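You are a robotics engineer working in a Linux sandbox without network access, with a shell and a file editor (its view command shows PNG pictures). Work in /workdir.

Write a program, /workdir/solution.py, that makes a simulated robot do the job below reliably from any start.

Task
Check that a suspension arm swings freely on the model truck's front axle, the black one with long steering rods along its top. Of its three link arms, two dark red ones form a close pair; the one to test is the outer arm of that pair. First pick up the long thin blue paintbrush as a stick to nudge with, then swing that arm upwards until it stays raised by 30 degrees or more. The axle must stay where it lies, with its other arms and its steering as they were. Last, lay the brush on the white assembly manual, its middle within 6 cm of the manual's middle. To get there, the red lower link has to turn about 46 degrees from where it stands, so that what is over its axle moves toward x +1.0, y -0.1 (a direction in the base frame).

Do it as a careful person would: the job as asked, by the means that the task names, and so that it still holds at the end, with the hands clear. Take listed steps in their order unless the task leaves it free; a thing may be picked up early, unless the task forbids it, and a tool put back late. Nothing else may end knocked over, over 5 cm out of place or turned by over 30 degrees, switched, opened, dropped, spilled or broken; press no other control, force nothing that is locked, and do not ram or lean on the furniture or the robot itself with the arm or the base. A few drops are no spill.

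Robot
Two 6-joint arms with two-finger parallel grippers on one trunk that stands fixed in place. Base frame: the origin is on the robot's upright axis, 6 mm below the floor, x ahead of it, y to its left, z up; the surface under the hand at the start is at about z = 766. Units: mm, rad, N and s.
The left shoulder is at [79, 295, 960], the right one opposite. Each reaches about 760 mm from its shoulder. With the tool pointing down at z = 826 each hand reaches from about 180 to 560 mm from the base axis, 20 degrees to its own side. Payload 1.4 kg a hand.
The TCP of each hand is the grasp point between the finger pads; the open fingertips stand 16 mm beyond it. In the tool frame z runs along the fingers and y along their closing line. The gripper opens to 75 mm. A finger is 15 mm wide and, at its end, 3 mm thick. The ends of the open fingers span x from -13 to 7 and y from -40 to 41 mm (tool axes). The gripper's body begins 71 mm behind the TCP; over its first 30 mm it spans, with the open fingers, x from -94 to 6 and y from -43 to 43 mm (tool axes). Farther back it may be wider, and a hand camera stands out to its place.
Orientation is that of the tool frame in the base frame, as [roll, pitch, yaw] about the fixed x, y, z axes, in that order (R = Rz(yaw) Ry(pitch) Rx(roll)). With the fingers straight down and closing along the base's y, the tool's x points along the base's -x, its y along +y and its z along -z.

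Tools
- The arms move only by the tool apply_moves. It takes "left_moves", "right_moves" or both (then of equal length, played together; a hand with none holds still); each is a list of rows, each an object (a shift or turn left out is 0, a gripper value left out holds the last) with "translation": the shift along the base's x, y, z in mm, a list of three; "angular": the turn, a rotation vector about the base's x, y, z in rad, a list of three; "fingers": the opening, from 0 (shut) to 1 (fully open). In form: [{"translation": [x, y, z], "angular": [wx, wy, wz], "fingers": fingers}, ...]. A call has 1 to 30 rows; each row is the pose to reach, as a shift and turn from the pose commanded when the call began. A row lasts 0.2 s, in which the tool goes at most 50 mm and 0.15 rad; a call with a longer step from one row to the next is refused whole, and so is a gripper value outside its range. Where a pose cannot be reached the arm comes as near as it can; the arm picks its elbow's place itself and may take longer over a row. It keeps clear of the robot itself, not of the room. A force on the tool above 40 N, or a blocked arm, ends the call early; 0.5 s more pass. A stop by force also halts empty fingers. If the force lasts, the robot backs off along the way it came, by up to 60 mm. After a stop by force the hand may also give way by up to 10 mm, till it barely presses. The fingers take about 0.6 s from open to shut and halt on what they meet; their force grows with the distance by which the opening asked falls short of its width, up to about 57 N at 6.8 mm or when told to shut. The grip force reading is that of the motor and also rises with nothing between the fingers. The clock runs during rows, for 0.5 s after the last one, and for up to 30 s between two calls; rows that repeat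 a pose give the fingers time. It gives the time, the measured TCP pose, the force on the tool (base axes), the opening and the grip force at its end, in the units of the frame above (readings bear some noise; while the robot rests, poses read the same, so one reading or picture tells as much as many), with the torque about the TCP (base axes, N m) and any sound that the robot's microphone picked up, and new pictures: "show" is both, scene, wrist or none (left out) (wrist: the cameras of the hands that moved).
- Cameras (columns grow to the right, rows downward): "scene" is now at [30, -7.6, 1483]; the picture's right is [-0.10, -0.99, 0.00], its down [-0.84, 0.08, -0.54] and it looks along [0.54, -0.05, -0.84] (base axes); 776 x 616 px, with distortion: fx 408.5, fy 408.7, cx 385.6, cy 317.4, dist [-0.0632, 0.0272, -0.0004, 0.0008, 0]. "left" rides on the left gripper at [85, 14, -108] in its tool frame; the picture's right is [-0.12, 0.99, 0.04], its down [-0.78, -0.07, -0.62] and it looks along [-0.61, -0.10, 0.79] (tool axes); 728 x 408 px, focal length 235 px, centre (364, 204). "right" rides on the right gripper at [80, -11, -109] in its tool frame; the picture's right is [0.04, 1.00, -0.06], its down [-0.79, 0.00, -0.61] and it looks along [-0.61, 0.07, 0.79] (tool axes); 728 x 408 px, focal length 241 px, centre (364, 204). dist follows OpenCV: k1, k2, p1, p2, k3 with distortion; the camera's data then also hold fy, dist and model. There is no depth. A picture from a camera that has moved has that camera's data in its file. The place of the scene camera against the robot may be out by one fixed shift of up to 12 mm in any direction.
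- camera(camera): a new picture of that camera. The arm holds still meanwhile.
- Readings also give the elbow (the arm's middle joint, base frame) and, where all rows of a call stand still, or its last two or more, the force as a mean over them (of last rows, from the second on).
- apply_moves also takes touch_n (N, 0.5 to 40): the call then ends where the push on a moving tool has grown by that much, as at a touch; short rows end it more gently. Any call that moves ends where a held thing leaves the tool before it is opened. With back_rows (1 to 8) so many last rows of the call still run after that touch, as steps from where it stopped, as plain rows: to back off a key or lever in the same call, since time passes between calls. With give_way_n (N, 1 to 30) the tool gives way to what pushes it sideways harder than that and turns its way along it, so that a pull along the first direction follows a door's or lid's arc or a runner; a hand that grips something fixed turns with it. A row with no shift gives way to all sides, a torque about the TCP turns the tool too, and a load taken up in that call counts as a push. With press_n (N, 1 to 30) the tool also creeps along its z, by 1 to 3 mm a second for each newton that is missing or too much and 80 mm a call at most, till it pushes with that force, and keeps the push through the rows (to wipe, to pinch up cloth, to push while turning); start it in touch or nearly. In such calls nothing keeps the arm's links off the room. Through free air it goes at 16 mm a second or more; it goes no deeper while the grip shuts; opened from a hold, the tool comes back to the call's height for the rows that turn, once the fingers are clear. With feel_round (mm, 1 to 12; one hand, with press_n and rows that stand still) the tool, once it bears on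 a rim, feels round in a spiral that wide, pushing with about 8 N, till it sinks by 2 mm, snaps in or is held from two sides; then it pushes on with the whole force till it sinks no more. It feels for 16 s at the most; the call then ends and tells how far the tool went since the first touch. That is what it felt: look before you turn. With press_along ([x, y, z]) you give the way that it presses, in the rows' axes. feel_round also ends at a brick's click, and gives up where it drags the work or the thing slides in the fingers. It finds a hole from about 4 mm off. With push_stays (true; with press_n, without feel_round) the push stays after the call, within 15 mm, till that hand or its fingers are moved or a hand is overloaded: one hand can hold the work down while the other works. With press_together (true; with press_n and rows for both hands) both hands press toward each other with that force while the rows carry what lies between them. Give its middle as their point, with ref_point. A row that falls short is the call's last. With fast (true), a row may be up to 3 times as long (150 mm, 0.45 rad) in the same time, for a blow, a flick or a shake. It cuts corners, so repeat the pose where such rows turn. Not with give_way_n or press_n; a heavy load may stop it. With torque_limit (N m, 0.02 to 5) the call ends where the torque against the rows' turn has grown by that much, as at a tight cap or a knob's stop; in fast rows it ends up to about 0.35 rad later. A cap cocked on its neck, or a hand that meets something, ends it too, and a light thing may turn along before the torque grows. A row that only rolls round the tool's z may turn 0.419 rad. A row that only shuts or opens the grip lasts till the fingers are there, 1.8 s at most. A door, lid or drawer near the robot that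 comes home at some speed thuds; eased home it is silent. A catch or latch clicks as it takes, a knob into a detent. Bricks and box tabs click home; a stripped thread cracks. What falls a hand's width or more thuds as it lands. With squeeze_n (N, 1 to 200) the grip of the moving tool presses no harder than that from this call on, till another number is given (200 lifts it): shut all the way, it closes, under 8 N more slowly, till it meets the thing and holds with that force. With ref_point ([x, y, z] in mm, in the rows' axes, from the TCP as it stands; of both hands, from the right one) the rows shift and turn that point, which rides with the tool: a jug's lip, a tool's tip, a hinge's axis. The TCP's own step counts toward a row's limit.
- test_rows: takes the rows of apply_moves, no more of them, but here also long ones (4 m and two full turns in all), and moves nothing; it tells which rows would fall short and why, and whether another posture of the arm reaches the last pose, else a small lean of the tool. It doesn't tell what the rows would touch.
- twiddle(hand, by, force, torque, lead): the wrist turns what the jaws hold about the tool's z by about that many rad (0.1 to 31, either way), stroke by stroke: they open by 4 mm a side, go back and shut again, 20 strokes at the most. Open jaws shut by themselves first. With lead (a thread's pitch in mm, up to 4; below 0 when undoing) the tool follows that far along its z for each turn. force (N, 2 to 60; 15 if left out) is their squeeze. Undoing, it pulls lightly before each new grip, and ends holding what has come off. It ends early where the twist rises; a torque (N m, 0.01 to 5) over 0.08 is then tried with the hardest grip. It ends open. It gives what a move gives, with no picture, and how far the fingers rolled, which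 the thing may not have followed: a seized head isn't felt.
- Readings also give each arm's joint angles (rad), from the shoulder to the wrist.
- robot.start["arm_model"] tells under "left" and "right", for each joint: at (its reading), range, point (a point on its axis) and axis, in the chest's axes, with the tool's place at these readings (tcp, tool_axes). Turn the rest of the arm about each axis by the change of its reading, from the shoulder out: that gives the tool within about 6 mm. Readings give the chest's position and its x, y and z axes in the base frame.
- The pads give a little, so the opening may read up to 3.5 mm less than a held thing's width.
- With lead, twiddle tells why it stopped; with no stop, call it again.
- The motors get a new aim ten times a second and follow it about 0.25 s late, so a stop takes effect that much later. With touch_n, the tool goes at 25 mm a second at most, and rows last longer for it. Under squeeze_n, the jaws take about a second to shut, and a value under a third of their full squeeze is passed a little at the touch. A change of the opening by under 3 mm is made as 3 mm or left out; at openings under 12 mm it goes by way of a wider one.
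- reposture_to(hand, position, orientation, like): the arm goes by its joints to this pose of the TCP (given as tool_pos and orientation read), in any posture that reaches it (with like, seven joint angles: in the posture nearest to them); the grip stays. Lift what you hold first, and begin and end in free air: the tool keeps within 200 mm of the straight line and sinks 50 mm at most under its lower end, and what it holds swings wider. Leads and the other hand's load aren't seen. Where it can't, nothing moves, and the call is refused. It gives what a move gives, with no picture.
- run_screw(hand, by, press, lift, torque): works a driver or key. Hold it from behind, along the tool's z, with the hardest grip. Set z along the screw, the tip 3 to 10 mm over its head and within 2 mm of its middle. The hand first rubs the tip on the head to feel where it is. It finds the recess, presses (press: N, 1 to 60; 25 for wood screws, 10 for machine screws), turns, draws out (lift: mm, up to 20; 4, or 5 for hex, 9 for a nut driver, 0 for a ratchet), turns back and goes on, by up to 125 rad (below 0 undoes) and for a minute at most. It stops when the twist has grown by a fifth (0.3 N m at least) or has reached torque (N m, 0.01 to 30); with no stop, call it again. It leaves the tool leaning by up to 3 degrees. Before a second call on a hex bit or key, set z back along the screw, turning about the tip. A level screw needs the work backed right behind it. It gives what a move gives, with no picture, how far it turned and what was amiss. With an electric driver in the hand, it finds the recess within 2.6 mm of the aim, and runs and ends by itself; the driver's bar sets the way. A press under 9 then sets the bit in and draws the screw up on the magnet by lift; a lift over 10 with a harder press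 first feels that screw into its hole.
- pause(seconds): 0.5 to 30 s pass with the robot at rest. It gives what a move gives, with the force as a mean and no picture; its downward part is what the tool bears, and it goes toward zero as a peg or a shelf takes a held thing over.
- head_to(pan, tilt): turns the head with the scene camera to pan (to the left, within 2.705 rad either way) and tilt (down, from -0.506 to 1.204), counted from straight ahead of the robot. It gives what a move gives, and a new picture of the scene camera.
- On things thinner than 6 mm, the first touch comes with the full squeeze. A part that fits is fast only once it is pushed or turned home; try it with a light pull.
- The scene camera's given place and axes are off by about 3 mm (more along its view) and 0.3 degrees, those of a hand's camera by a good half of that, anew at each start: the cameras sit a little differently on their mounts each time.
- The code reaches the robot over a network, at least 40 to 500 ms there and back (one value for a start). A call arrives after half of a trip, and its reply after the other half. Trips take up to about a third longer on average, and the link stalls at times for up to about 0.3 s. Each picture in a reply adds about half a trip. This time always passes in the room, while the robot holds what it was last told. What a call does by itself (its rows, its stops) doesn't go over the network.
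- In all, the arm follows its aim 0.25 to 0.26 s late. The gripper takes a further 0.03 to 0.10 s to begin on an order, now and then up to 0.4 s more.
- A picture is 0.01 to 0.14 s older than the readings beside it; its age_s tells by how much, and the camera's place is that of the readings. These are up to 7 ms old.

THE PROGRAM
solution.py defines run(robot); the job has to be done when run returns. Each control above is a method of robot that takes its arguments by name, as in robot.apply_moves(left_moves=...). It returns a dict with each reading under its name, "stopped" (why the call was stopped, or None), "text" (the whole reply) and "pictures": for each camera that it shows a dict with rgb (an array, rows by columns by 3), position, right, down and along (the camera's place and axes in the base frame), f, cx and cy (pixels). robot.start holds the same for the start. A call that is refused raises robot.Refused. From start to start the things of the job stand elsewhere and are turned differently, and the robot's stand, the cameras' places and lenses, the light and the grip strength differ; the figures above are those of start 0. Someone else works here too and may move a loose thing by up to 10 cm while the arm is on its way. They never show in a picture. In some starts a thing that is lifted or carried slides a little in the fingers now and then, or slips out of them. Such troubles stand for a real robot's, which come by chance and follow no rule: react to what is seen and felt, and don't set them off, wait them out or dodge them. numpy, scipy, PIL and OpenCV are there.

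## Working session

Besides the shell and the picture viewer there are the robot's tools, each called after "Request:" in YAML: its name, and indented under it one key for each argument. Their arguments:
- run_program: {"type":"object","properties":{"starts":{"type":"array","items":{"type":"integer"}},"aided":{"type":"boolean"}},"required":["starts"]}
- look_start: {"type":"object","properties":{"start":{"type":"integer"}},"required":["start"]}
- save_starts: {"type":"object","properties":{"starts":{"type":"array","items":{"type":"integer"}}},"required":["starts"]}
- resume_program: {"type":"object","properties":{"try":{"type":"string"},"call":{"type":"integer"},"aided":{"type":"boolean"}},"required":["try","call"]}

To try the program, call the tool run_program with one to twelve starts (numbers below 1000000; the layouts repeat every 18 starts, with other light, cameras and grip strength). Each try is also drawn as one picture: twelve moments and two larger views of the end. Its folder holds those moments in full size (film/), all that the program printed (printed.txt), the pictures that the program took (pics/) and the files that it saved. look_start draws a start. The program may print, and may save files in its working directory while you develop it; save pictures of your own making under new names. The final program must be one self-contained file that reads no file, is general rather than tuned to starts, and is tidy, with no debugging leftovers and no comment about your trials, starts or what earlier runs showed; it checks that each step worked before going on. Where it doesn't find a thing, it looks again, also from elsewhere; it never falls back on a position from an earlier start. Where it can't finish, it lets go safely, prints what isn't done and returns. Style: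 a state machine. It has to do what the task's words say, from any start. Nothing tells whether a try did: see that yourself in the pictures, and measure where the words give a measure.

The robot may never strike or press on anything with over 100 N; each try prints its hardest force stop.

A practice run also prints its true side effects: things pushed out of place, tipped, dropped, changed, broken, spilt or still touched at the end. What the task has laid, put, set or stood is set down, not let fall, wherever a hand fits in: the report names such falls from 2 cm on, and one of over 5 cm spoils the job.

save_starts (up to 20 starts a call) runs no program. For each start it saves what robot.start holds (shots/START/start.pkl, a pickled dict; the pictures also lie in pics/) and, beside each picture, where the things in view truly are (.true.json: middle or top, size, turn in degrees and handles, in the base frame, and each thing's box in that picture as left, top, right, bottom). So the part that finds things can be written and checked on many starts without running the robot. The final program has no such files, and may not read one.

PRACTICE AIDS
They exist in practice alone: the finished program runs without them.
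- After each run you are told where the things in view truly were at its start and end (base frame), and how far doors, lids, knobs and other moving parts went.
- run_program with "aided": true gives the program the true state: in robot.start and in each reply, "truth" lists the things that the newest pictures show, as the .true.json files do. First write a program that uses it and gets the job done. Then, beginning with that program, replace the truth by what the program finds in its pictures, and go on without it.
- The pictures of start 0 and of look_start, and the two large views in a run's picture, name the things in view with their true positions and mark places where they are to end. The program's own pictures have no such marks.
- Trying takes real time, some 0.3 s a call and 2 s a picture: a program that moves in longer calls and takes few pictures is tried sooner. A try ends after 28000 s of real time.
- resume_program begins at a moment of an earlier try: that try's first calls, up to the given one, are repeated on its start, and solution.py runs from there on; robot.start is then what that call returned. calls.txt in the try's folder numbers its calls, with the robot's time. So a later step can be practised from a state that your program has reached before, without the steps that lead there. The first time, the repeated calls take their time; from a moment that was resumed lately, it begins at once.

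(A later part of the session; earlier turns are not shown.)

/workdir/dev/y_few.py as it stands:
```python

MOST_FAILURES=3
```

Request:
run_program:
  starts: [1036,1037,1038,1039,1040,1041,1042,1043,1044]

```text
start 1036: the program ran to its end; ended at 179 s after 94 calls; force stops 0; side effects: none; picture: runs/046_start1036/film.png
truly, at the start (base frame, mm): grease brush middle [349.0, 65.0, 774.0], turned 140.0 degrees; red lower link middle [460.0, 298.0, 778.0], turned to -0.8 degrees (shut 0.0, open 53.0); assembly manual middle [558.0, -195.0, 772.0], turned 98.0 degrees; red upper link middle [466.0, 273.0, 787.0], turned to -0.6 degrees (shut 0.0, open 55.0); front lower link middle [472.0, 237.0, 784.0], turned to -0.7 degrees (shut 0.0, open 45.0); drag link middle [538.0, 243.0, 819.0], turned to 0.4 degrees (shut 0.0, open -70.0); tie rod middle [539.0, 262.0, 814.0], turned to -0.0 degrees (shut 0.0, open 33.0); front axle middle [527.0, 263.0, 787.0], turned 96.0 degrees; right steering knuckle middle [523.0, 349.0, 790.0], turned to 0.0 degrees (shut 0.0, open 32.0); left steering knuckle middle [541.0, 177.0, 790.0], turned to 0.0 degrees (shut 0.0, open 32.0); servo lead middle [524.0, 111.0, 774.0]; loop strap length middle [567.0, 50.0, 826.0], turned to -0.0 degrees (shut 0.0, open 75.0); loop strap length middle [564.0, 56.0, 821.0], turned to -0.0 degrees (shut 0.0, open 75.0); loop strap length middle [561.0, 58.0, 812.0], turned to -0.1 degrees (shut 0.0, open 75.0); loop strap length middle [559.0, 58.0, 802.0], turned to -0.1 degrees (shut 0.0, open 75.0); link bracket middle [556.0, -36.0, 775.0], turned -52.0 degrees
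truly, at the end (base frame, mm): grease brush middle [575.0, -211.0, 780.0], turned 126.0 degrees; red lower link middle [474.0, 297.0, 813.0], turned to 44.0 degrees (shut 0.0, open 53.0); assembly manual middle [558.0, -195.0, 772.0], turned 98.0 degrees; upper case spine middle [448.0, 509.0, 777.0], turned to 0.2 degrees (shut 0.0, open 100.0); bit handle middle [474.0, 487.0, 786.0], turned 130.0 degrees; steering wheel middle [488.0, -642.0, 916.0], turned to -0.0 degrees (shut 0.0, open 35.0); tool case middle [492.0, 458.0, 779.0], turned -50.0 degrees; tool case lid middle [493.0, 455.0, 775.0], turned to 0.2 degrees (shut 0.0, open 100.0); hex bit middle [509.0, 481.0, 783.0], turned 130.0 degrees; hex bit middle [515.0, 471.0, 783.0], turned 130.0 degrees; hex bit middle [524.0, 463.0, 783.0], turned 130.0 degrees; hex bit middle [530.0, 453.0, 783.0], turned 130.0 degrees; right front stub shaft middle [517.0, 364.0, 787.0], turned to 0.0 degrees (shut 0.0, open 360.0); hex bit middle [538.0, 444.0, 783.0], turned 130.0 degrees; right steering knuckle middle [521.0, 348.0, 790.0], turned to 0.1 degrees (shut 0.0, open 32.0); red upper link middle [466.0, 271.0, 787.0], turned to -1.0 degrees (shut 0.0, open 55.0)
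truly, parts that move: red lower link turns from 0 (shut) to 53 (open) degrees: -0.8 at the start, -0.8 to 44 on the way, 44 at the end; red upper link turns from 0 (shut) to 55 (open) degrees: -0.6 at the start, -1 to -0.6 on the way, -1 at the end; front lower link turns from 0 (shut) to 45 (open) degrees: -0.7 at the start, -1 to -0.7 on the way, -1 at the end; drag link turns from 0 (shut) to -70 (open) degrees: 0.4 at the start, 0.4 to 0.7 on the way, 0.7 at the end; tie rod turns from 0 (shut) to 33 (open) degrees: -0 at the start, -0.1 to -0 on the way, -0.1 at the end; right steering knuckle turns from 0 (shut) to 32 (open) degrees: 0 at the start, 0 to 0.1 on the way, 0.1 at the end; left steering knuckle turns from 0 (shut) to 32 (open) degrees: 0 at the start, 0 to 0.1 on the way, 0.1 at the end; loop strap length turns from 0 (shut) to 75 (open) degrees: -0 at the start, -0 to -0 on the way, -0 at the end
Done: the arm stays raised by 45 degrees, and the brush lies 28 mm from the manual's middle.

start 1037: the program ran to its end; ended at 169 s after 94 calls; force stops 0; side effects: none; picture: runs/046_start1037/film.png
truly, at the start (base frame, mm): grease brush middle [342.0, -108.0, 773.0], turned -123.0 degrees; red lower link middle [460.0, 284.0, 776.0], turned to -1.1 degrees (shut 0.0, open 53.0); assembly manual middle [581.0, -216.0, 771.0], turned 95.0 degrees; red upper link middle [465.0, 259.0, 786.0], turned to -0.8 degrees (shut 0.0, open 55.0); front lower link middle [469.0, 222.0, 783.0], turned to -0.8 degrees (shut 0.0, open 45.0); servo plug middle [454.0, 162.0, 773.0], turned 24.0 degrees; loop strap length middle [516.0, 52.0, 826.0], turned to -0.4 degrees (shut 0.0, open 75.0); drag link middle [534.0, 227.0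, 817.0], turned to 0.3 degrees (shut 0.0, open -70.0); loop strap length middle [514.0, 59.0, 821.0], turned to -0.5 degrees (shut 0.0, open 75.0); tie rod middle [538.0, 246.0, 813.0], turned to -1.7 degrees (shut 0.0, open 33.0); loop strap length middle [512.0, 62.0, 813.0], turned to -0.7 degrees (shut 0.0, open 75.0); loop strap length middle [509.0, 64.0, 803.0], turned to -1.3 degrees (shut 0.0, open 75.0); servo lead middle [467.0, 107.0, 776.0]; front axle middle [526.0, 246.0, 786.0], turned 94.0 degrees; hook strap middle [560.0, 21.0, 843.0], turned to -0.0 degrees (shut 0.0, open 75.0); hook strap length middle [554.0, 25.0, 828.0], turned to -0.0 degrees (shut 0.0, open 75.0)
truly, at the end (base frame, mm): grease brush middle [566.0, -216.0, 779.0], turned -55.0 degrees; red lower link middle [475.0, 285.0, 811.0], turned to 42.3 degrees (shut 0.0, open 53.0); assembly manual middle [581.0, -216.0, 771.0], turned 95.0 degrees; upper case spine middle [498.0, 563.0, 776.0], turned to 0.1 degrees (shut 0.0, open 100.0); bit handle middle [513.0, 532.0, 786.0], turned 108.0 degrees; tool case middle [519.0, 497.0, 778.0], turned -72.0 degrees; bind button middle [516.0, -545.0, 787.0], slid to -0.0 (shut 0.0, open 2.0); tool case lid middle [519.0, 494.0, 774.0], turned to 0.2 degrees (shut 0.0, open 100.0); receiver box middle [520.0, -516.0, 794.0], turned -119.0 degrees; hex bit middle [544.0, 512.0, 782.0], turned 108.0 degrees; hex bit middle [547.0, 501.0, 782.0], turned 108.0 degrees; right front stub shaft middle [523.0, 348.0, 785.0], turned to 0.0 degrees (shut 0.0, open 360.0); hex bit middle [551.0, 490.0, 782.0], turned 108.0 degrees; hex bit middle [553.0, 478.0, 782.0], turned 108.0 degrees; radio switch middle [558.0, -666.0, 955.0], turned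 to -24.0 degrees (shut -24.0, open 24.0); right steering knuckle middle [525.0, 332.0, 789.0], turned to 1.8 degrees (shut 0.0, open 32.0)
truly, parts that move: red lower link turns from 0 (shut) to 53 (open) degrees: -1.1 at the start, -1.1 to 42.3 on the way, 42.3 at the end; red upper link turns from 0 (shut) to 55 (open) degrees: -0.8 at the start, -1 to -0.8 on the way, -1 at the end; front lower link turns from 0 (shut) to 45 (open) degrees: -0.8 at the start, -1 to -0.8 on the way, -1 at the end; loop strap length turns from 0 (shut) to 75 (open) degrees: -0.4 at the start, -0.4 to -0.4 on the way, -0.4 at the end; drag link turns from 0 (shut) to -70 (open) degrees: 0.3 at the start, 0.3 to 0.5 on the way, 0.5 at the end; loop strap length turns from 0 (shut) to 75 (open) degrees: -0.5 at the start, -0.8 to -0.5 on the way, -0.8 at the end; tie rod turns from 0 (shut) to 33 (open) degrees: -1.7 at the start, -1.8 to -1.7 on the way, -1.8 at the end; loop strap length turns from 0 (shut) to 75 (open) degrees: -0.7 at the start, -1 to -0.7 on the way, -1 at the end
Done: the arm stays raised by 41 degrees, and the brush lies 14 mm from the manual's middle.

start 1038: the program ran to its end; ended at 178 s after 95 calls; force stops 0; side effects: none; picture: runs/046_start1038/film.png
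truly, at the start (base frame, mm): grease brush middle [305.0, 2.0, 765.0], turned 176.0 degrees; red lower link middle [436.0, 312.0, 768.0], turned to -0.8 degrees (shut 0.0, open 53.0); assembly manual middle [460.0, -185.0, 763.0], turned -81.0 degrees; link bracket middle [433.0, 35.0, 765.0], turned -33.0 degrees; red upper link middle [441.0, 286.0, 778.0], turned to -0.6 degrees (shut 0.0, open 55.0); front lower link middle [443.0, 250.0, 775.0], turned to -0.6 degrees (shut 0.0, open 45.0); loop strap length middle [499.0, 51.0, 812.0], turned to -0.1 degrees (shut 0.0, open 75.0); loop strap length middle [503.0, 47.0, 817.0], turned to -0.0 degrees (shut 0.0, open 75.0); loop strap length middle [496.0, 53.0, 803.0], turned to -0.1 degrees (shut 0.0, open 75.0); loop strap length middle [507.0, 40.0, 818.0], turned to -0.0 degrees (shut 0.0, open 75.0); loop strap length middle [495.0, 53.0, 793.0], turned to -0.1 degrees (shut 0.0, open 75.0); drag link middle [510.0, 251.0, 810.0], turned to 0.4 degrees (shut 0.0, open -70.0); loop strap length middle [494.0, 53.0, 780.0], turned to -0.2 degrees (shut 0.0, open 75.0); tie rod middle [513.0, 270.0, 804.0], turned to -0.0 degrees (shut 0.0, open 33.0); servo lead middle [480.0, 99.0, 765.0]; front axle middle [501.0, 271.0, 778.0], turned 91.0 degrees
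truly, at the end (base frame, mm): grease brush middle [462.0, -196.0, 771.0], turned -174.0 degrees; red lower link middle [451.0, 312.0, 803.0], turned to 42.3 degrees (shut 0.0, open 53.0); assembly manual middle [460.0, -185.0, 763.0], turned -81.0 degrees; radio switch middle [461.0, -645.0, 946.0], turned to -24.0 degrees (shut -24.0, open 24.0); steering wheel middle [436.0, -694.0, 907.0], turned to -0.0 degrees (shut 0.0, open 35.0); hex bit middle [487.0, 476.0, 773.0], turned 38.0 degrees; hex bit middle [496.0, 484.0, 773.0], turned 38.0 degrees; radio transmitter middle [476.0, -663.0, 868.0], turned -84.0 degrees; hex bit middle [504.0, 492.0, 773.0], turned 38.0 degrees; red upper link middle [441.0, 286.0, 778.0], turned to -0.8 degrees (shut 0.0, open 55.0); right front stub shaft middle [502.0, 374.0, 777.0], turned to 0.0 degrees (shut 0.0, open 360.0); hex bit middle [514.0, 497.0, 773.0], turned 38.0 degrees; tool case middle [511.0, 528.0, 770.0], turned -142.0 degrees; right steering knuckle middle [504.0, 357.0, 781.0], turned to 0.1 degrees (shut 0.0, open 32.0); tool case lid middle [508.0, 527.0, 765.0], turned to 0.2 degrees (shut 0.0, open 100.0); hex bit middle [523.0, 505.0, 773.0], turned 38.0 degrees
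truly, parts that move: red lower link turns from 0 (shut) to 53 (open) degrees: -0.8 at the start, -0.8 to 42.3 on the way, 42.3 at the end; red upper link turns from 0 (shut) to 55 (open) degrees: -0.6 at the start, -0.8 to -0.6 on the way, -0.8 at the end; front lower link turns from 0 (shut) to 45 (open) degrees: -0.6 at the start, -0.8 to -0.6 on the way, -0.8 at the end; loop strap length turns from 0 (shut) to 75 (open) degrees: -0.1 at the start, -0.1 to -0.1 on the way, -0.1 at the end; loop strap length turns from 0 (shut) to 75 (open) degrees: -0 at the start, -0 to -0 on the way, -0 at the end; loop strap length turns from 0 (shut) to 75 (open) degrees: -0.1 at the start, -0.1 to -0.1 on the way, -0.1 at the end; loop strap length turns from 0 (shut) to 75 (open) degrees: -0 at the start, -0 to -0 on the way, -0 at the end; loop strap length turns from 0 (shut) to 75 (open) degrees: -0.1 at the start, -0.1 to -0.1 on the way, -0.1 at the end
Done: the arm stays raised by 42 degrees, and the brush lies 14 mm from the manual's middle.

start 1039: the program ran to its end; ended at 179 s after 95 calls; force stops 0; side effects: none; picture: runs/046_start1039/film.png
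truly, at the start (base frame, mm): grease brush middle [238.0, -38.0, 770.0], turned -163.0 degrees; red lower link middle [467.0, 249.0, 774.0], turned to -0.8 degrees (shut 0.0, open 53.0); assembly manual middle [456.0, -276.0, 768.0], turned 77.0 degrees; red upper link middle [470.0, 223.0, 783.0], turned to -0.6 degrees (shut 0.0, open 55.0); link bracket middle [423.0, -47.0, 770.0], turned -107.0 degrees; front lower link middle [470.0, 187.0, 780.0], turned to -0.6 degrees (shut 0.0, open 45.0); loop strap length middle [523.0, -49.0, 823.0], turned to -0.0 degrees (shut 0.0, open 75.0); loop strap length middle [523.0, -41.0, 822.0], turned to -0.0 degrees (shut 0.0, open 75.0); loop strap length middle [522.0, -36.0, 817.0], turned to -0.0 degrees (shut 0.0, open 75.0); loop strap middle [523.0, -71.0, 811.0], turned to -0.0 degrees (shut 0.0, open 75.0); loop strap length middle [520.0, -33.0, 808.0], turned to -0.1 degrees (shut 0.0, open 75.0); drag link middle [536.0, 183.0, 815.0], turned to 0.4 degrees (shut 0.0, open -70.0); loop strap length middle [519.0, -32.0, 798.0], turned to -0.1 degrees (shut 0.0, open 75.0); tie rod middle [541.0, 202.0, 810.0], turned to -0.0 degrees (shut 0.0, open 33.0); front axle middle [529.0, 204.0, 783.0], turned 87.0 degrees; loop strap length middle [518.0, -32.0, 785.0], turned to -0.0 degrees (shut 0.0, open 75.0)
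truly, at the end (base frame, mm): grease brush middle [455.0, -289.0, 776.0], turned 161.0 degrees; red lower link middle [482.0, 248.0, 808.0], turned to 41.9 degrees (shut 0.0, open 53.0); assembly manual middle [456.0, -276.0, 768.0], turned 77.0 degrees; receiver box middle [462.0, -573.0, 791.0], turned -33.0 degrees; upper case spine middle [513.0, 479.0, 772.0], turned to 0.2 degrees (shut 0.0, open 100.0); bit handle middle [534.0, 456.0, 781.0], turned 124.0 degrees; radio transmitter middle [477.0, -722.0, 873.0], turned -64.0 degrees; steering wheel middle [450.0, -765.0, 912.0], turned to -0.0 degrees (shut 0.0, open 35.0); manual page middle [456.0, -276.0, 771.0], its own corners [[566.0, -413.0, 772.0], [616.0, -204.0, 771.0], [345.0, -140.0, 771.0], [296.0, -349.0, 772.0]], 100% lying open; tool case middle [548.0, 427.0, 774.0], turned -56.0 degrees; tool case lid middle [549.0, 424.0, 770.0], turned to 0.2 degrees (shut 0.0, open 100.0); hex bit middle [566.0, 446.0, 778.0], turned 124.0 degrees; hex bit middle [571.0, 436.0, 778.0], turned 124.0 degrees; right front stub shaft middle [538.0, 306.0, 782.0], turned to 0.0 degrees (shut 0.0, open 360.0); hex bit middle [578.0, 428.0, 778.0], turned 124.0 degrees; red upper link middle [470.0, 223.0, 783.0], turned to -0.8 degrees (shut 0.0, open 55.0)
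truly, parts that move: red lower link turns from 0 (shut) to 53 (open) degrees: -0.8 at the start, -0.8 to 41.9 on the way, 41.9 at the end; red upper link turns from 0 (shut) to 55 (open) degrees: -0.6 at the start, -0.8 to -0.6 on the way, -0.8 at the end; front lower link turns from 0 (shut) to 45 (open) degrees: -0.6 at the start, -0.8 to -0.6 on the way, -0.8 at the end; loop strap length turns from 0 (shut) to 75 (open) degrees: -0 at the start, -0 to -0 on the way, -0 at the end; loop strap length turns from 0 (shut) to 75 (open) degrees: -0 at the start, -0 to -0 on the way, -0 at the end; loop strap length turns from 0 (shut) to 75 (open) degrees: -0 at the start, -0 to -0 on the way, -0 at the end; loop strap turns from 0 (shut) to 75 (open) degrees: -0 at the start, -0 to -0 on the way, -0 at the end; loop strap length turns from 0 (shut) to 75 (open) degrees: -0.1 at the start, -0.1 to -0.1 on the way, -0.1 at the end
Done: the arm stays raised by 42 degrees, and the brush lies 12 mm from the manual's middle.

start 1040: the program ran to its end; ended at 194 s after 104 calls; force stops 0; side effects: none; picture: runs/046_start1040/film.png
truly, at the start (base frame, mm): grease brush middle [238.0, -77.0, 762.0], turned -99.0 degrees; red lower link middle [498.0, 266.0, 765.0], turned to -0.8 degrees (shut 0.0, open 53.0); assembly manual middle [473.0, -259.0, 760.0], turned -89.0 degrees; loop strap length middle [556.0, 2.0, 814.0], turned to -0.0 degrees (shut 0.0, open 75.0); loop strap length middle [554.0, 8.0, 809.0], turned to -0.0 degrees (shut 0.0, open 75.0); loop strap length middle [552.0, 11.0, 800.0], turned to -0.1 degrees (shut 0.0, open 75.0); link bracket middle [527.0, 6.0, 762.0], turned -40.0 degrees; loop strap length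 middle [550.0, 11.0, 790.0], turned to -0.1 degrees (shut 0.0, open 75.0); loop strap length middle [550.0, 11.0, 777.0], turned to -0.0 degrees (shut 0.0, open 75.0); servo lead middle [511.0, 66.0, 762.0]; manual page middle [473.0, -259.0, 763.0], its own corners [[332.0, -155.0, 764.0], [337.0, -370.0, 763.0], [615.0, -364.0, 763.0], [610.0, -149.0, 764.0]], 100% lying open; hook strap length middle [598.0, -20.0, 820.0], turned to -0.0 degrees (shut 0.0, open 75.0); hook strap middle [604.0, -23.0, 836.0], turned to -0.0 degrees (shut 0.0, open 75.0); hook strap length middle [591.0, -18.0, 803.0], turned to -0.0 degrees (shut 0.0, open 75.0); battery tray middle [563.0, 21.0, 780.0], turned -124.0 degrees; red upper link middle [500.0, 240.0, 775.0], turned to -0.6 degrees (shut 0.0, open 55.0)
truly, at the end (base frame, mm): grease brush middle [475.0, -261.0, 768.0], turned -175.0 degrees; red lower link middle [512.0, 261.0, 801.0], turned to 44.2 degrees (shut 0.0, open 53.0); assembly manual middle [473.0, -259.0, 760.0], turned -89.0 degrees; steering wheel middle [410.0, -690.0, 904.0], turned to -0.0 degrees (shut 0.0, open 35.0); receiver box middle [410.0, -582.0, 783.0], turned -83.0 degrees; upper case spine middle [467.0, 447.0, 765.0], turned to 0.2 degrees (shut 0.0, open 100.0); bit handle middle [492.0, 426.0, 774.0], turned 130.0 degrees; tool case middle [510.0, 397.0, 767.0], turned -50.0 degrees; tool case lid middle [511.0, 394.0, 762.0], turned to 0.2 degrees (shut 0.0, open 100.0); throttle trigger middle [422.0, -732.0, 860.0], turned to -0.0 degrees (shut 0.0, open 22.0); hex bit middle [526.0, 419.0, 770.0], turned 130.0 degrees; hex bit middle [533.0, 410.0, 770.0], turned 130.0 degrees; radio transmitter middle [446.0, -726.0, 865.0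], turned -166.0 degrees; servo horn middle [560.0, -475.0, 800.0], turned to 25.0 degrees (shut 0.0, open 90.0); hex bit middle [541.0, 402.0, 770.0], turned 130.0 degrees; spare servo middle [551.0, -473.0, 777.0], turned -47.0 degrees
truly, parts that move: red lower link turns from 0 (shut) to 53 (open) degrees: -0.8 at the start, -0.8 to 44.2 on the way, 44.2 at the end; loop strap length turns from 0 (shut) to 75 (open) degrees: -0 at the start, -0 to -0 on the way, -0 at the end; loop strap length turns from 0 (shut) to 75 (open) degrees: -0 at the start, -0 to -0 on the way, -0 at the end; loop strap length turns from 0 (shut) to 75 (open) degrees: -0.1 at the start, -0.1 to -0.1 on the way, -0.1 at the end; loop strap length turns from 0 (shut) to 75 (open) degrees: -0.1 at the start, -0.1 to -0.1 on the way, -0.1 at the end; loop strap length turns from 0 (shut) to 75 (open) degrees: -0 at the start, -0 to -0 on the way, -0 at the end; hook strap length turns from 0 (shut) to 75 (open) degrees: -0 at the start, -0 to -0 on the way, -0 at the end; hook strap turns from 0 (shut) to 75 (open) degrees: -0 at the start, -0 to -0 on the way, -0 at the end
put_down: the right arm was stopped: stopped in row 7 (right hand): the held thing left the tool; the commanded pose is now the measured one
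put_down: the right arm was stopped: stopped in row 13 (right hand): the held thing left the tool; the commanded pose is now the measured one
Done: the arm stays raised by 44 degrees, and the brush lies 9 mm from the manual's middle.

start 1041: the program ran to its end; ended at 228 s after 105 calls; force stops 0; side effects: none; picture: runs/046_start1041/film.png
truly, at the start (base frame, mm): grease brush middle [276.0, 24.0, 758.0], turned 82.0 degrees; red lower link middle [446.0, 295.0, 761.0], turned to -0.8 degrees (shut 0.0, open 53.0); assembly manual middle [481.0, -218.0, 756.0], turned -82.0 degrees; red upper link middle [451.0, 270.0, 771.0], turned to -0.6 degrees (shut 0.0, open 55.0); front lower link middle [454.0, 234.0, 768.0], turned to -0.6 degrees (shut 0.0, open 45.0); drag link middle [521.0, 236.0, 802.0], turned to 0.4 degrees (shut 0.0, open -70.0); tie rod middle [523.0, 255.0, 797.0], turned to -0.0 degrees (shut 0.0, open 33.0); link bracket middle [438.0, -1.0, 758.0], turned -91.0 degrees; front axle middle [511.0, 256.0, 771.0], turned 92.0 degrees; right steering knuckle middle [513.0, 342.0, 774.0], turned to 0.0 degrees (shut 0.0, open 32.0); left steering knuckle middle [520.0, 170.0, 774.0], turned to 0.0 degrees (shut 0.0, open 32.0); servo plug middle [511.0, 157.0, 757.0], turned 114.0 degrees; servo lead middle [492.0, 104.0, 758.0]; loop strap length middle [537.0, 42.0, 810.0], turned to -0.0 degrees (shut 0.0, open 75.0); loop strap length middle [534.0, 47.0, 805.0], turned to -0.0 degrees (shut 0.0, open 75.0); loop strap length middle [532.0, 49.0, 796.0], turned to -0.1 degrees (shut 0.0, open 75.0)
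truly, at the end (base frame, mm): grease brush middle [487.0, -223.0, 763.0], turned -176.0 degrees; red lower link middle [462.0, 296.0, 797.0], turned to 43.4 degrees (shut 0.0, open 53.0); assembly manual middle [481.0, -218.0, 756.0], turned -82.0 degrees; steering wheel middle [492.0, -711.0, 900.0], turned to -0.0 degrees (shut 0.0, open 35.0); hex bit middle [518.0, 453.0, 766.0], turned 48.0 degrees; receiver box middle [522.0, -480.0, 779.0], turned -62.0 degrees; hex bit middle [525.0, 462.0, 766.0], turned 48.0 degrees; hex bit middle [532.0, 471.0, 766.0], turned 48.0 degrees; tool case middle [532.0, 510.0, 763.0], turned -132.0 degrees; tool case lid middle [529.0, 508.0, 758.0], turned to 0.2 degrees (shut 0.0, open 100.0); right front stub shaft middle [511.0, 358.0, 770.0], turned to 0.0 degrees (shut 0.0, open 360.0); red upper link middle [451.0, 270.0, 771.0], turned to -0.9 degrees (shut 0.0, open 55.0); right steering knuckle middle [513.0, 342.0, 774.0], turned to 0.1 degrees (shut 0.0, open 32.0); hex bit middle [541.0, 479.0, 766.0], turned 48.0 degrees; hex bit middle [548.0, 488.0, 766.0], turned 48.0 degrees; radio transmitter middle [533.0, -681.0, 861.0], turned -86.0 degrees
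truly, parts that move: red lower link turns from 0 (shut) to 53 (open) degrees: -0.8 at the start, -0.8 to 43.4 on the way, 43.4 at the end; red upper link turns from 0 (shut) to 55 (open) degrees: -0.6 at the start, -0.9 to -0.6 on the way, -0.9 at the end; front lower link turns from 0 (shut) to 45 (open) degrees: -0.6 at the start, -0.9 to -0.6 on the way, -0.9 at the end; drag link turns from 0 (shut) to -70 (open) degrees: 0.4 at the start, 0.4 to 0.6 on the way, 0.6 at the end; tie rod turns from 0 (shut) to 33 (open) degrees: -0 at the start, -0.1 to -0 on the way, -0.1 at the end; right steering knuckle turns from 0 (shut) to 32 (open) degrees: 0 at the start, 0 to 0.1 on the way, 0.1 at the end; left steering knuckle turns from 0 (shut) to 32 (open) degrees: 0 at the start, 0 to 0.1 on the way, 0.1 at the end; loop strap length turns from 0 (shut) to 75 (open) degrees: -0 at the start, -0 to -0 on the way, -0 at the end
Done: the arm stays raised by 44 degrees, and the brush lies 12 mm from the manual's middle.

start 1042: the program ran to its end; ended at 138 s after 77 calls; force stops 0; side effects: none; picture: runs/046_start1042/film.png
truly, at the start (base frame, mm): grease brush middle [243.0, 57.0, 771.0], turned -49.0 degrees; red lower link middle [463.0, 239.0, 775.0], turned to -0.8 degrees (shut 0.0, open 53.0); assembly manual middle [467.0, -267.0, 769.0], turned 88.0 degrees; hook strap middle [490.0, -31.0, 845.0], turned to -0.0 degrees (shut 0.0, open 75.0); loop strap middle [463.0, 4.0, 813.0], turned to -0.0 degrees (shut 0.0, open 75.0); hook strap length middle [489.0, -24.0, 830.0], turned to -0.0 degrees (shut 0.0, open 75.0); loop strap length middle [472.0, 11.0, 820.0], turned to -0.0 degrees (shut 0.0, open 75.0);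 loop strap length middle [480.0, 17.0, 824.0], turned to -0.0 degrees (shut 0.0, open 75.0); hook strap length middle [488.0, -17.0, 813.0], turned to -0.0 degrees (shut 0.0, open 75.0); loop strap length middle [485.0, 23.0, 823.0], turned to -0.0 degrees (shut 0.0, open 75.0); hook strap length middle [487.0, -12.0, 799.0], turned to -0.0 degrees (shut 0.0, open 75.0); loop strap length middle [489.0, 28.0, 818.0], turned to -0.0 degrees (shut 0.0, open 75.0); loop strap length middle [490.0, 31.0, 809.0], turned to -0.1 degrees (shut 0.0, open 75.0); hook strap length middle [488.0, -10.0, 786.0], turned to -0.0 degrees (shut 0.0, open 75.0); loop strap length middle [490.0, 33.0, 799.0], turned to -0.1 degrees (shut 0.0, open 75.0); loop strap length middle [490.0, 33.0, 787.0], turned to -0.0 degrees (shut 0.0, open 75.0)
truly, at the end (base frame, mm): grease brush middle [467.0, -264.0, 777.0], turned 176.0 degrees; red lower link middle [478.0, 239.0, 810.0], turned to 43.3 degrees (shut 0.0, open 53.0); assembly manual middle [467.0, -267.0, 769.0], turned 88.0 degrees; steering wheel middle [414.0, -717.0, 913.0], turned to -0.0 degrees (shut 0.0, open 35.0); receiver box middle [453.0, -572.0, 793.0], turned -107.0 degrees; bind button middle [456.0, -601.0, 785.0], slid to -0.0 (shut 0.0, open 2.0); upper case spine middle [519.0, 499.0, 775.0], turned to 0.2 degrees (shut 0.0, open 100.0); radio transmitter middle [464.0, -706.0, 874.0], turned -109.0 degrees; bit handle middle [535.0, 468.0, 784.0], turned 108.0 degrees; tool case middle [541.0, 432.0, 777.0], turned -72.0 degrees; tool case lid middle [541.0, 429.0, 772.0], turned to 0.2 degrees (shut 0.0, open 100.0); servo horn middle [567.0, -445.0, 809.0], turned to 25.0 degrees (shut 0.0, open 90.0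); spare servo middle [557.0, -445.0, 786.0], turned -37.0 degrees; hex bit middle [566.0, 448.0, 780.0], turned 108.0 degrees; manual page middle [467.0, -267.0, 772.0], its own corners [[603.0, -379.0, 773.0], [609.0, -164.0, 772.0], [331.0, -156.0, 772.0], [325.0, -371.0, 773.0]], 100% lying open; hex bit middle [568.0, 436.0, 780.0], turned 108.0 degrees
truly, parts that move: red lower link turns from 0 (shut) to 53 (open) degrees: -0.8 at the start, -0.8 to 43.3 on the way, 43.3 at the end; hook strap turns from 0 (shut) to 75 (open) degrees: -0 at the start, -0 to -0 on the way, -0 at the end; loop strap turns from 0 (shut) to 75 (open) degrees: -0 at the start, -0 to -0 on the way, -0 at the end; hook strap length turns from 0 (shut) to 75 (open) degrees: -0 at the start, -0 to -0 on the way, -0 at the end; loop strap length turns from 0 (shut) to 75 (open) degrees: -0 at the start, -0 to -0 on the way, -0 at the end; loop strap length turns from 0 (shut) to 75 (open) degrees: -0 at the start, -0 to -0 on the way, -0 at the end; hook strap length turns from 0 (shut) to 75 (open) degrees: -0 at the start, -0 to -0 on the way, -0 at the end; loop strap length turns from 0 (shut) to 75 (open) degrees: -0 at the start, -0 to -0 on the way, -0 at the end
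Done: the arm stays raised by 44 degrees, and the brush lies 4 mm from the manual's middle.

start 1043: the program ran to its end; ended at 144 s after 77 calls; force stops 0; side effects: none; picture: runs/046_start1043/film.png
truly, at the start (base frame, mm): grease brush middle [329.0, -52.0, 766.0], turned -103.0 degrees; red lower link middle [489.0, 257.0, 770.0], turned to -0.8 degrees (shut 0.0, open 53.0); assembly manual middle [519.0, -239.0, 764.0], turned 2.0 degrees; red upper link middle [492.0, 232.0, 779.0], turned to -0.6 degrees (shut 0.0, open 55.0); front lower link middle [493.0, 195.0, 776.0], turned to -0.6 degrees (shut 0.0, open 45.0); drag link middle [560.0, 193.0, 811.0], turned to 0.4 degrees (shut 0.0, open -70.0); tie rod middle [564.0, 211.0, 806.0], turned to -0.0 degrees (shut 0.0, open 33.0); hex bit middle [469.0, 432.0, 774.0], turned 31.0 degrees; right steering knuckle middle [559.0, 299.0, 782.0], turned to 0.0 degrees (shut 0.0, open 32.0); front axle middle [552.0, 213.0, 779.0], turned 89.0 degrees; link bracket middle [528.0, -62.0, 767.0], turned -51.0 degrees; right front stub shaft middle [558.0, 316.0, 778.0], turned to 0.0 degrees (shut 0.0, open 360.0); hex bit middle [477.0, 439.0, 774.0], turned 31.0 degrees; hex bit middle [486.0, 445.0, 774.0], turned 31.0 degrees; loop strap length middle [565.0, -10.0, 819.0], turned to -0.0 degrees (shut 0.0, open 75.0); loop strap length middle [563.0, -2.0, 818.0], turned to -0.0 degrees (shut 0.0, open 75.0)
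truly, at the end (base frame, mm): grease brush middle [516.0, -235.0, 771.0], turned -87.0 degrees; red lower link middle [506.0, 257.0, 806.0], turned to 44.9 degrees (shut 0.0, open 53.0); assembly manual middle [519.0, -239.0, 764.0], turned 2.0 degrees; hex bit middle [469.0, 432.0, 774.0], turned 31.0 degrees; steering wheel middle [419.0, -713.0, 908.0], turned to -0.0 degrees (shut 0.0, open 35.0); hex bit middle [477.0, 439.0, 774.0], turned 31.0 degrees; hex bit middle [486.0, 445.0, 774.0], turned 31.0 degrees; hex bit middle [497.0, 449.0, 774.0], turned 31.0 degrees; tool case middle [497.0, 479.0, 770.0], turned -149.0 degrees; tool case lid middle [494.0, 478.0, 766.0], turned to 0.2 degrees (shut 0.0, open 100.0); hex bit middle [505.0, 456.0, 774.0], turned 31.0 degrees; receiver box middle [491.0, -557.0, 787.0], turned -37.0 degrees; hex bit middle [515.0, 460.0, 774.0], turned 31.0 degrees; bit handle middle [527.0, 492.0, 777.0], turned 31.0 degrees; radio transmitter middle [470.0, -716.0, 869.0], turned -126.0 degrees; servo horn middle [583.0, -425.0, 804.0], turned to 25.0 degrees (shut 0.0, open 90.0)
truly, parts that move: red lower link turns from 0 (shut) to 53 (open) degrees: -0.8 at the start, -0.8 to 44.9 on the way, 44.9 at the end; red upper link turns from 0 (shut) to 55 (open) degrees: -0.6 at the start, -0.9 to -0.6 on the way, -0.9 at the end; front lower link turns from 0 (shut) to 45 (open) degrees: -0.6 at the start, -0.9 to -0.6 on the way, -0.9 at the end; drag link turns from 0 (shut) to -70 (open) degrees: 0.4 at the start, 0.4 to 0.6 on the way, 0.6 at the end; tie rod turns from 0 (shut) to 33 (open) degrees: -0 at the start, -0.1 to -0 on the way, -0.1 at the end; right steering knuckle turns from 0 (shut) to 32 (open) degrees: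 0 at the start, 0 to 0.1 on the way, 0.1 at the end; right front stub shaft turns from 0 (shut) to 360 (open) degrees: 0 at the start, 0 to 0 on the way, 0 at the end; loop strap length turns from 0 (shut) to 75 (open) degrees: -0 at the start, -0 to -0 on the way, -0 at the end
Done: the arm stays raised by 45 degrees, and the brush lies 5 mm from the manual's middle.

start 1044: the program ran to its end; ended at 234 s after 117 calls; force stops 1, the hardest at 40 N; side effects: none; picture: runs/046_start1044/film.png
truly, at the start (base frame, mm): grease brush middle [238.0, -121.0, 771.0], turned -77.0 degrees; red lower link middle [504.0, 266.0, 774.0], turned to -0.8 degrees (shut 0.0, open 53.0); assembly manual middle [487.0, -194.0, 769.0], turned -97.0 degrees; link bracket middle [495.0, -40.0, 771.0], turned 5.0 degrees; manual page middle [487.0, -194.0, 772.0], its own corners [[362.0, -71.0, 773.0], [336.0, -284.0, 772.0], [612.0, -318.0, 772.0], [638.0, -104.0, 773.0]], 100% lying open; loop strap length middle [557.0, 2.0, 823.0], turned to -0.0 degrees (shut 0.0, open 75.0); loop strap length middle [555.0, 8.0, 818.0], turned to -0.0 degrees (shut 0.0, open 75.0); loop strap length middle [553.0, 11.0, 809.0], turned to -0.1 degrees (shut 0.0, open 75.0); loop strap length middle [552.0, 11.0, 798.0], turned to -0.1 degrees (shut 0.0, open 75.0); loop strap length middle [551.0, 11.0, 786.0], turned to -0.0 degrees (shut 0.0, open 75.0); servo lead middle [520.0, 64.0, 771.0]; hook strap middle [605.0, -24.0, 845.0], turned to -0.0 degrees (shut 0.0, open 75.0); hook strap length middle [599.0, -21.0, 829.0], turned to -0.0 degrees (shut 0.0, open 75.0); hook strap length middle [592.0, -18.0, 812.0], turned to -0.0 degrees (shut 0.0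, open 75.0); hook strap length middle [587.0, -16.0, 799.0], turned to -0.0 degrees (shut 0.0, open 75.0); front lower link middle [503.0, 204.0, 781.0], turned to -0.6 degrees (shut 0.0, open 45.0)
truly, at the end (base frame, mm): grease brush middle [503.0, -197.0, 776.0], turned 178.0 degrees; red lower link middle [520.0, 264.0, 811.0], turned to 46.3 degrees (shut 0.0, open 53.0); assembly manual middle [487.0, -194.0, 769.0], turned -97.0 degrees; radio switch middle [390.0, -689.0, 952.0], turned to -24.0 degrees (shut -24.0, open 24.0); radio transmitter middle [409.0, -702.0, 874.0], turned -66.0 degrees; receiver box middle [464.0, -559.0, 792.0], turned -69.0 degrees; steering wheel middle [381.0, -744.0, 913.0], turned to -0.0 degrees (shut 0.0, open 35.0); servo horn middle [563.0, -476.0, 809.0], turned to 25.0 degrees (shut 0.0, open 90.0); spare servo middle [554.0, -476.0, 785.0], turned -36.0 degrees; red upper link middle [505.0, 240.0, 784.0], turned to -0.8 degrees (shut 0.0, open 55.0); right front stub shaft middle [576.0, 320.0, 783.0], turned to -0.0 degrees (shut 0.0, open 360.0); right steering knuckle middle [575.0, 303.0, 787.0], turned to 0.1 degrees (shut 0.0, open 32.0); pack lead middle [566.0, -616.0, 770.0]; tool case middle [608.0, 431.0, 776.0], turned -99.0 degrees; tool case lid middle [606.0, 428.0, 772.0], turned to 0.2 degrees (shut 0.0, open 100.0); teal pack's plug middle [586.0, -577.0, 770.0], turned -173.0 degrees
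truly, parts that move: red lower link turns from 0 (shut) to 53 (open) degrees: -0.8 at the start, -0.8 to 46.3 on the way, 46.3 at the end; loop strap length turns from 0 (shut) to 75 (open) degrees: -0 at the start, -0 to -0 on the way, -0 at the end; loop strap length turns from 0 (shut) to 75 (open) degrees: -0 at the start, -0 to -0 on the way, -0 at the end; loop strap length turns from 0 (shut) to 75 (open) degrees: -0.1 at the start, -0.1 to -0.1 on the way, -0.1 at the end; loop strap length turns from 0 (shut) to 75 (open) degrees: -0.1 at the start, -0.1 to -0.1 on the way, -0.1 at the end; loop strap length turns from 0 (shut) to 75 (open) degrees: -0 at the start, -0 to -0 on the way, -0 at the end; hook strap turns from 0 (shut) to 75 (open) degrees: -0 at the start, -0 to -0 on the way, -0 at the end; hook strap length turns from 0 (shut) to 75 (open) degrees: -0 at the start, -0 to -0 on the way, -0 at the end
pick_up: the right arm was stopped: stopped in row 3 (right hand): the force on the tool passed its limit at 40 N (the readings are from after the stop); the commanded pose is now the measured one
Done: the arm stays raised by 46 degrees, and the brush lies 20 mm from the manual's middle.
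```

```bash
cd /workdir && cat runs/046_start1044/calls.txt | cut -c1-170 | grep -n -i -B12 -A3 'stop' | head -60; ls runs/046_start1044/pics | grep png | tr '\n' ' '
```

```text
000_left.png 000_right.png 000_scene.png 004_scene.png 008_left.png 014_right.png 016_right.png 018_right.png 033_scene.png 037_left.png 039_left.png 041_left.png 044_left.png 059_scene.png 063_left.png 065_left.png 068_left.png 073_left.png 078_left.png 081_left.png 084_left.png 087_left.png 089_left.png 091_left.png 094_left.png 097_left.png 099_left.png 101_left.png 107_left.png 117_scene.png 120_right.png 123_right.png 125_right.png 136_scene.png 140_left.png 
```

View /workdir/runs/046_start1044/film.png

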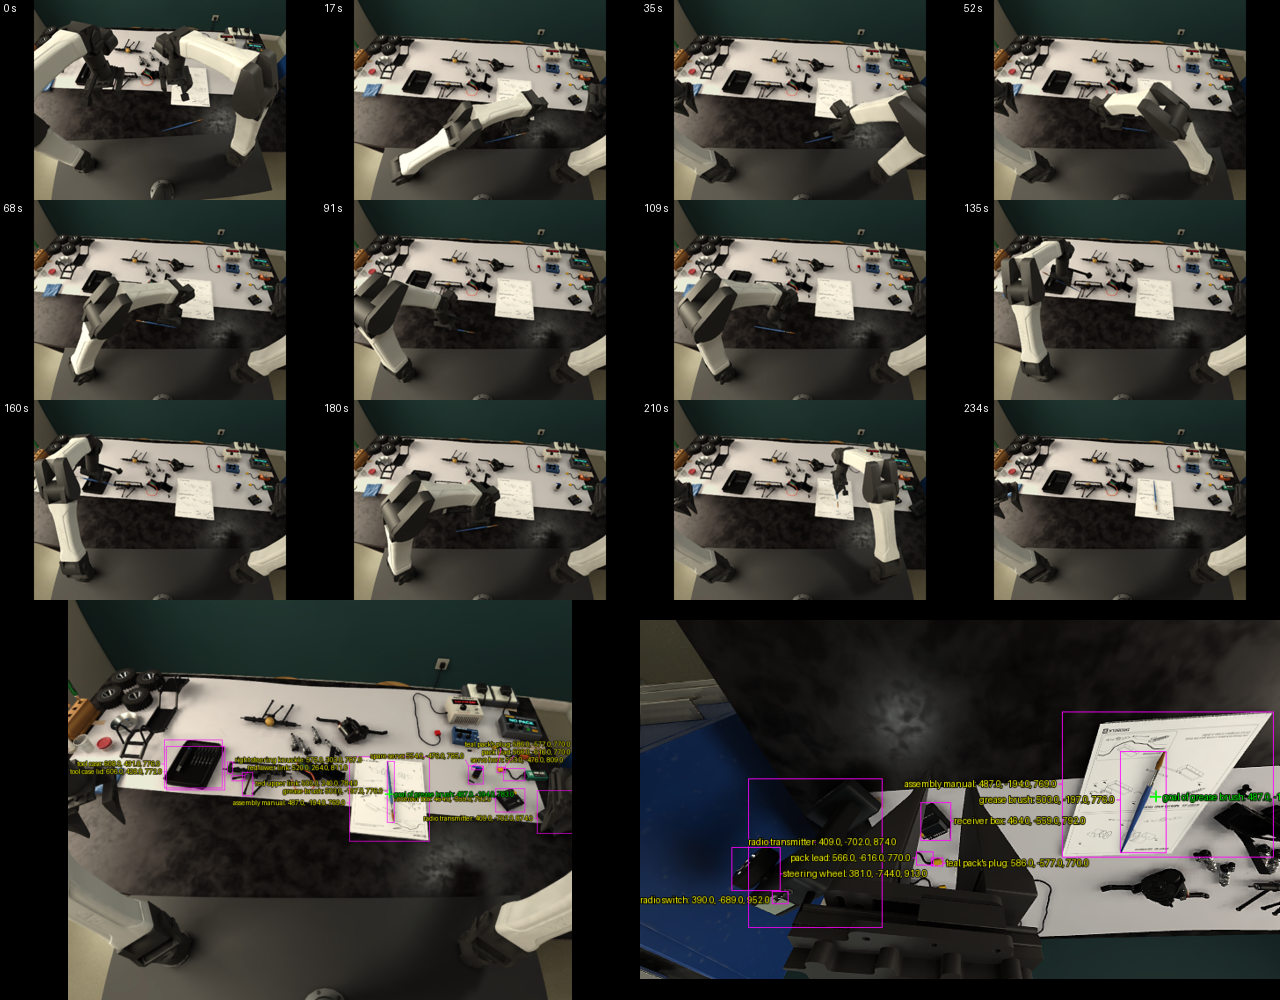

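```bash
cd /workdir && sed -n 1,32p runs/046_start1044/calls.txt | cut -c1-120; bash dev/mk.sh src/f_nudge.py src/g_job.py dev/y_few.py; cat dev/stiff.py
```

```text
1 3.6 s apply_moves
2 7.7 s apply_moves
3 9.0 s head_to
4 11.5 s apply_moves
5 17.4 s apply_moves
6 17.6 s camera
7 23.9 s apply_moves
8 25.8 s apply_moves
9 30.0 s apply_moves
10 30.2 s camera
11 31.9 s apply_moves
12 32.1 s camera
13 34.1 s apply_moves
14 34.3 s camera
15 35.5 s apply_moves
16 36.9 s apply_moves
17 38.7 s apply_moves
18 45.4 s apply_moves
19 46.8 s apply_moves
20 49.1 s apply_moves
21 50.2 s apply_moves
22 51.8 s apply_moves
23 53.5 s apply_moves
24 59.0 s apply_moves
25 60.2 s head_to
26 62.5 s apply_moves
27 68.0 s apply_moves
28 68.2 s camera
29 69.8 s apply_moves
30 69.9 s camera
31 71.3 s apply_moves
32 71.5 s camera
import glob,re,numpy as np
R=[]
for f in glob.glob('runs/0[123]*/out.txt'):
    for l in open(f):
        m=re.match(r'\s+#\d+ ([lr]) t \S+ at \[(.*?)\] err \[(.*?)\] \[.*?\] F \[(.*?)\]',l)
        if not m: continue
        p=np.array(m[2].split(),float); e=np.array(m[3].split(),float); F=np.array(m[4].split(','),float)
        if p[2]<785 and e[2]>4 and F[2]>3:
            r=np.hypot(p[0]-79,p[1]-(295 if m[1]=='l' else -295)); R.append((r,e[2],F[2]))
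R=np.array(R); print(len(R))
for a in range(120,520,25):
    s=R[(R[:,0]>=a)&(R[:,0]<a+25)]
    if len(s): print(a,len(s),'held %.1f F med %.1f max %.1f  N/mm med %.2f max %.2f'%(np.median(s[:,1]),np.median(s[:,2]),s[:,2].max(),np.median(s[:,2]/s[:,1]),(s[:,2]/s[:,1]).max()))
```

Request:
run_program:
  starts: [1044]
  aided: true

```text
start 1044: the program ran to its end; ended at 195 s after 99 calls; force stops 0; side effects: none; picture: runs/047_start1044/film.png
truly, at the start (base frame, mm): grease brush middle [238.0, -121.0, 771.0], turned -77.0 degrees; red lower link middle [504.0, 266.0, 774.0], turned to -0.8 degrees (shut 0.0, open 53.0); assembly manual middle [487.0, -194.0, 769.0], turned -97.0 degrees; link bracket middle [495.0, -40.0, 771.0], turned 5.0 degrees; manual page middle [487.0, -194.0, 772.0], its own corners [[362.0, -71.0, 773.0], [336.0, -284.0, 772.0], [612.0, -318.0, 772.0], [638.0, -104.0, 773.0]], 100% lying open; loop strap length middle [557.0, 2.0, 823.0], turned to -0.0 degrees (shut 0.0, open 75.0); loop strap length middle [555.0, 8.0, 818.0], turned to -0.0 degrees (shut 0.0, open 75.0); loop strap length middle [553.0, 11.0, 809.0], turned to -0.1 degrees (shut 0.0, open 75.0); loop strap length middle [552.0, 11.0, 798.0], turned to -0.1 degrees (shut 0.0, open 75.0); loop strap length middle [551.0, 11.0, 786.0], turned to -0.0 degrees (shut 0.0, open 75.0); servo lead middle [520.0, 64.0, 771.0]; hook strap middle [605.0, -24.0, 845.0], turned to -0.0 degrees (shut 0.0, open 75.0); hook strap length middle [599.0, -21.0, 829.0], turned to -0.0 degrees (shut 0.0, open 75.0); hook strap length middle [592.0, -18.0, 812.0], turned to -0.0 degrees (shut 0.0, open 75.0); hook strap length middle [587.0, -16.0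, 799.0], turned to -0.0 degrees (shut 0.0, open 75.0); front lower link middle [503.0, 204.0, 781.0], turned to -0.6 degrees (shut 0.0, open 45.0)
truly, at the end (base frame, mm): grease brush middle [502.0, -199.0, 777.0], turned 176.0 degrees; red lower link middle [519.0, 264.0, 810.0], turned to 44.4 degrees (shut 0.0, open 53.0); assembly manual middle [487.0, -194.0, 769.0], turned -97.0 degrees; radio switch middle [390.0, -689.0, 952.0], turned to -24.0 degrees (shut -24.0, open 24.0); radio transmitter middle [409.0, -702.0, 874.0], turned -66.0 degrees; receiver box middle [464.0, -559.0, 792.0], turned -69.0 degrees; steering wheel middle [381.0, -744.0, 913.0], turned to -0.0 degrees (shut 0.0, open 35.0); bind button middle [484.0, -581.0, 784.0], slid to -0.0 (shut 0.0, open 2.0); servo horn middle [563.0, -476.0, 809.0], turned to 25.0 degrees (shut 0.0, open 90.0); spare servo middle [554.0, -476.0, 785.0], turned -36.0 degrees; red upper link middle [505.0, 240.0, 784.0], turned to -1.0 degrees (shut 0.0, open 55.0); right front stub shaft middle [576.0, 320.0, 783.0], turned to 0.0 degrees (shut 0.0, open 360.0); right steering knuckle middle [575.0, 303.0, 787.0], turned to 0.1 degrees (shut 0.0, open 32.0); tool case middle [608.0, 431.0, 776.0], turned -99.0 degrees; tool case lid middle [606.0, 428.0, 772.0], turned to 0.2 degrees (shut 0.0, open 100.0); pack lead middle [566.0, -616.0, 770.0]
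truly, parts that move: red lower link turns from 0 (shut) to 53 (open) degrees: -0.8 at the start, -0.8 to 44.4 on the way, 44.4 at the end; loop strap length turns from 0 (shut) to 75 (open) degrees: -0 at the start, -0 to -0 on the way, -0 at the end; loop strap length turns from 0 (shut) to 75 (open) degrees: -0 at the start, -0 to -0 on the way, -0 at the end; loop strap length turns from 0 (shut) to 75 (open) degrees: -0.1 at the start, -0.1 to -0.1 on the way, -0.1 at the end; loop strap length turns from 0 (shut) to 75 (open) degrees: -0.1 at the start, -0.1 to -0.1 on the way, -0.1 at the end; loop strap length turns from 0 (shut) to 75 (open) degrees: -0 at the start, -0 to -0 on the way, -0 at the end; hook strap turns from 0 (shut) to 75 (open) degrees: -0 at the start, -0 to -0 on the way, -0 at the end; hook strap length turns from 0 (shut) to 75 (open) degrees: -0 at the start, -0 to -0 on the way, -0 at the end
```

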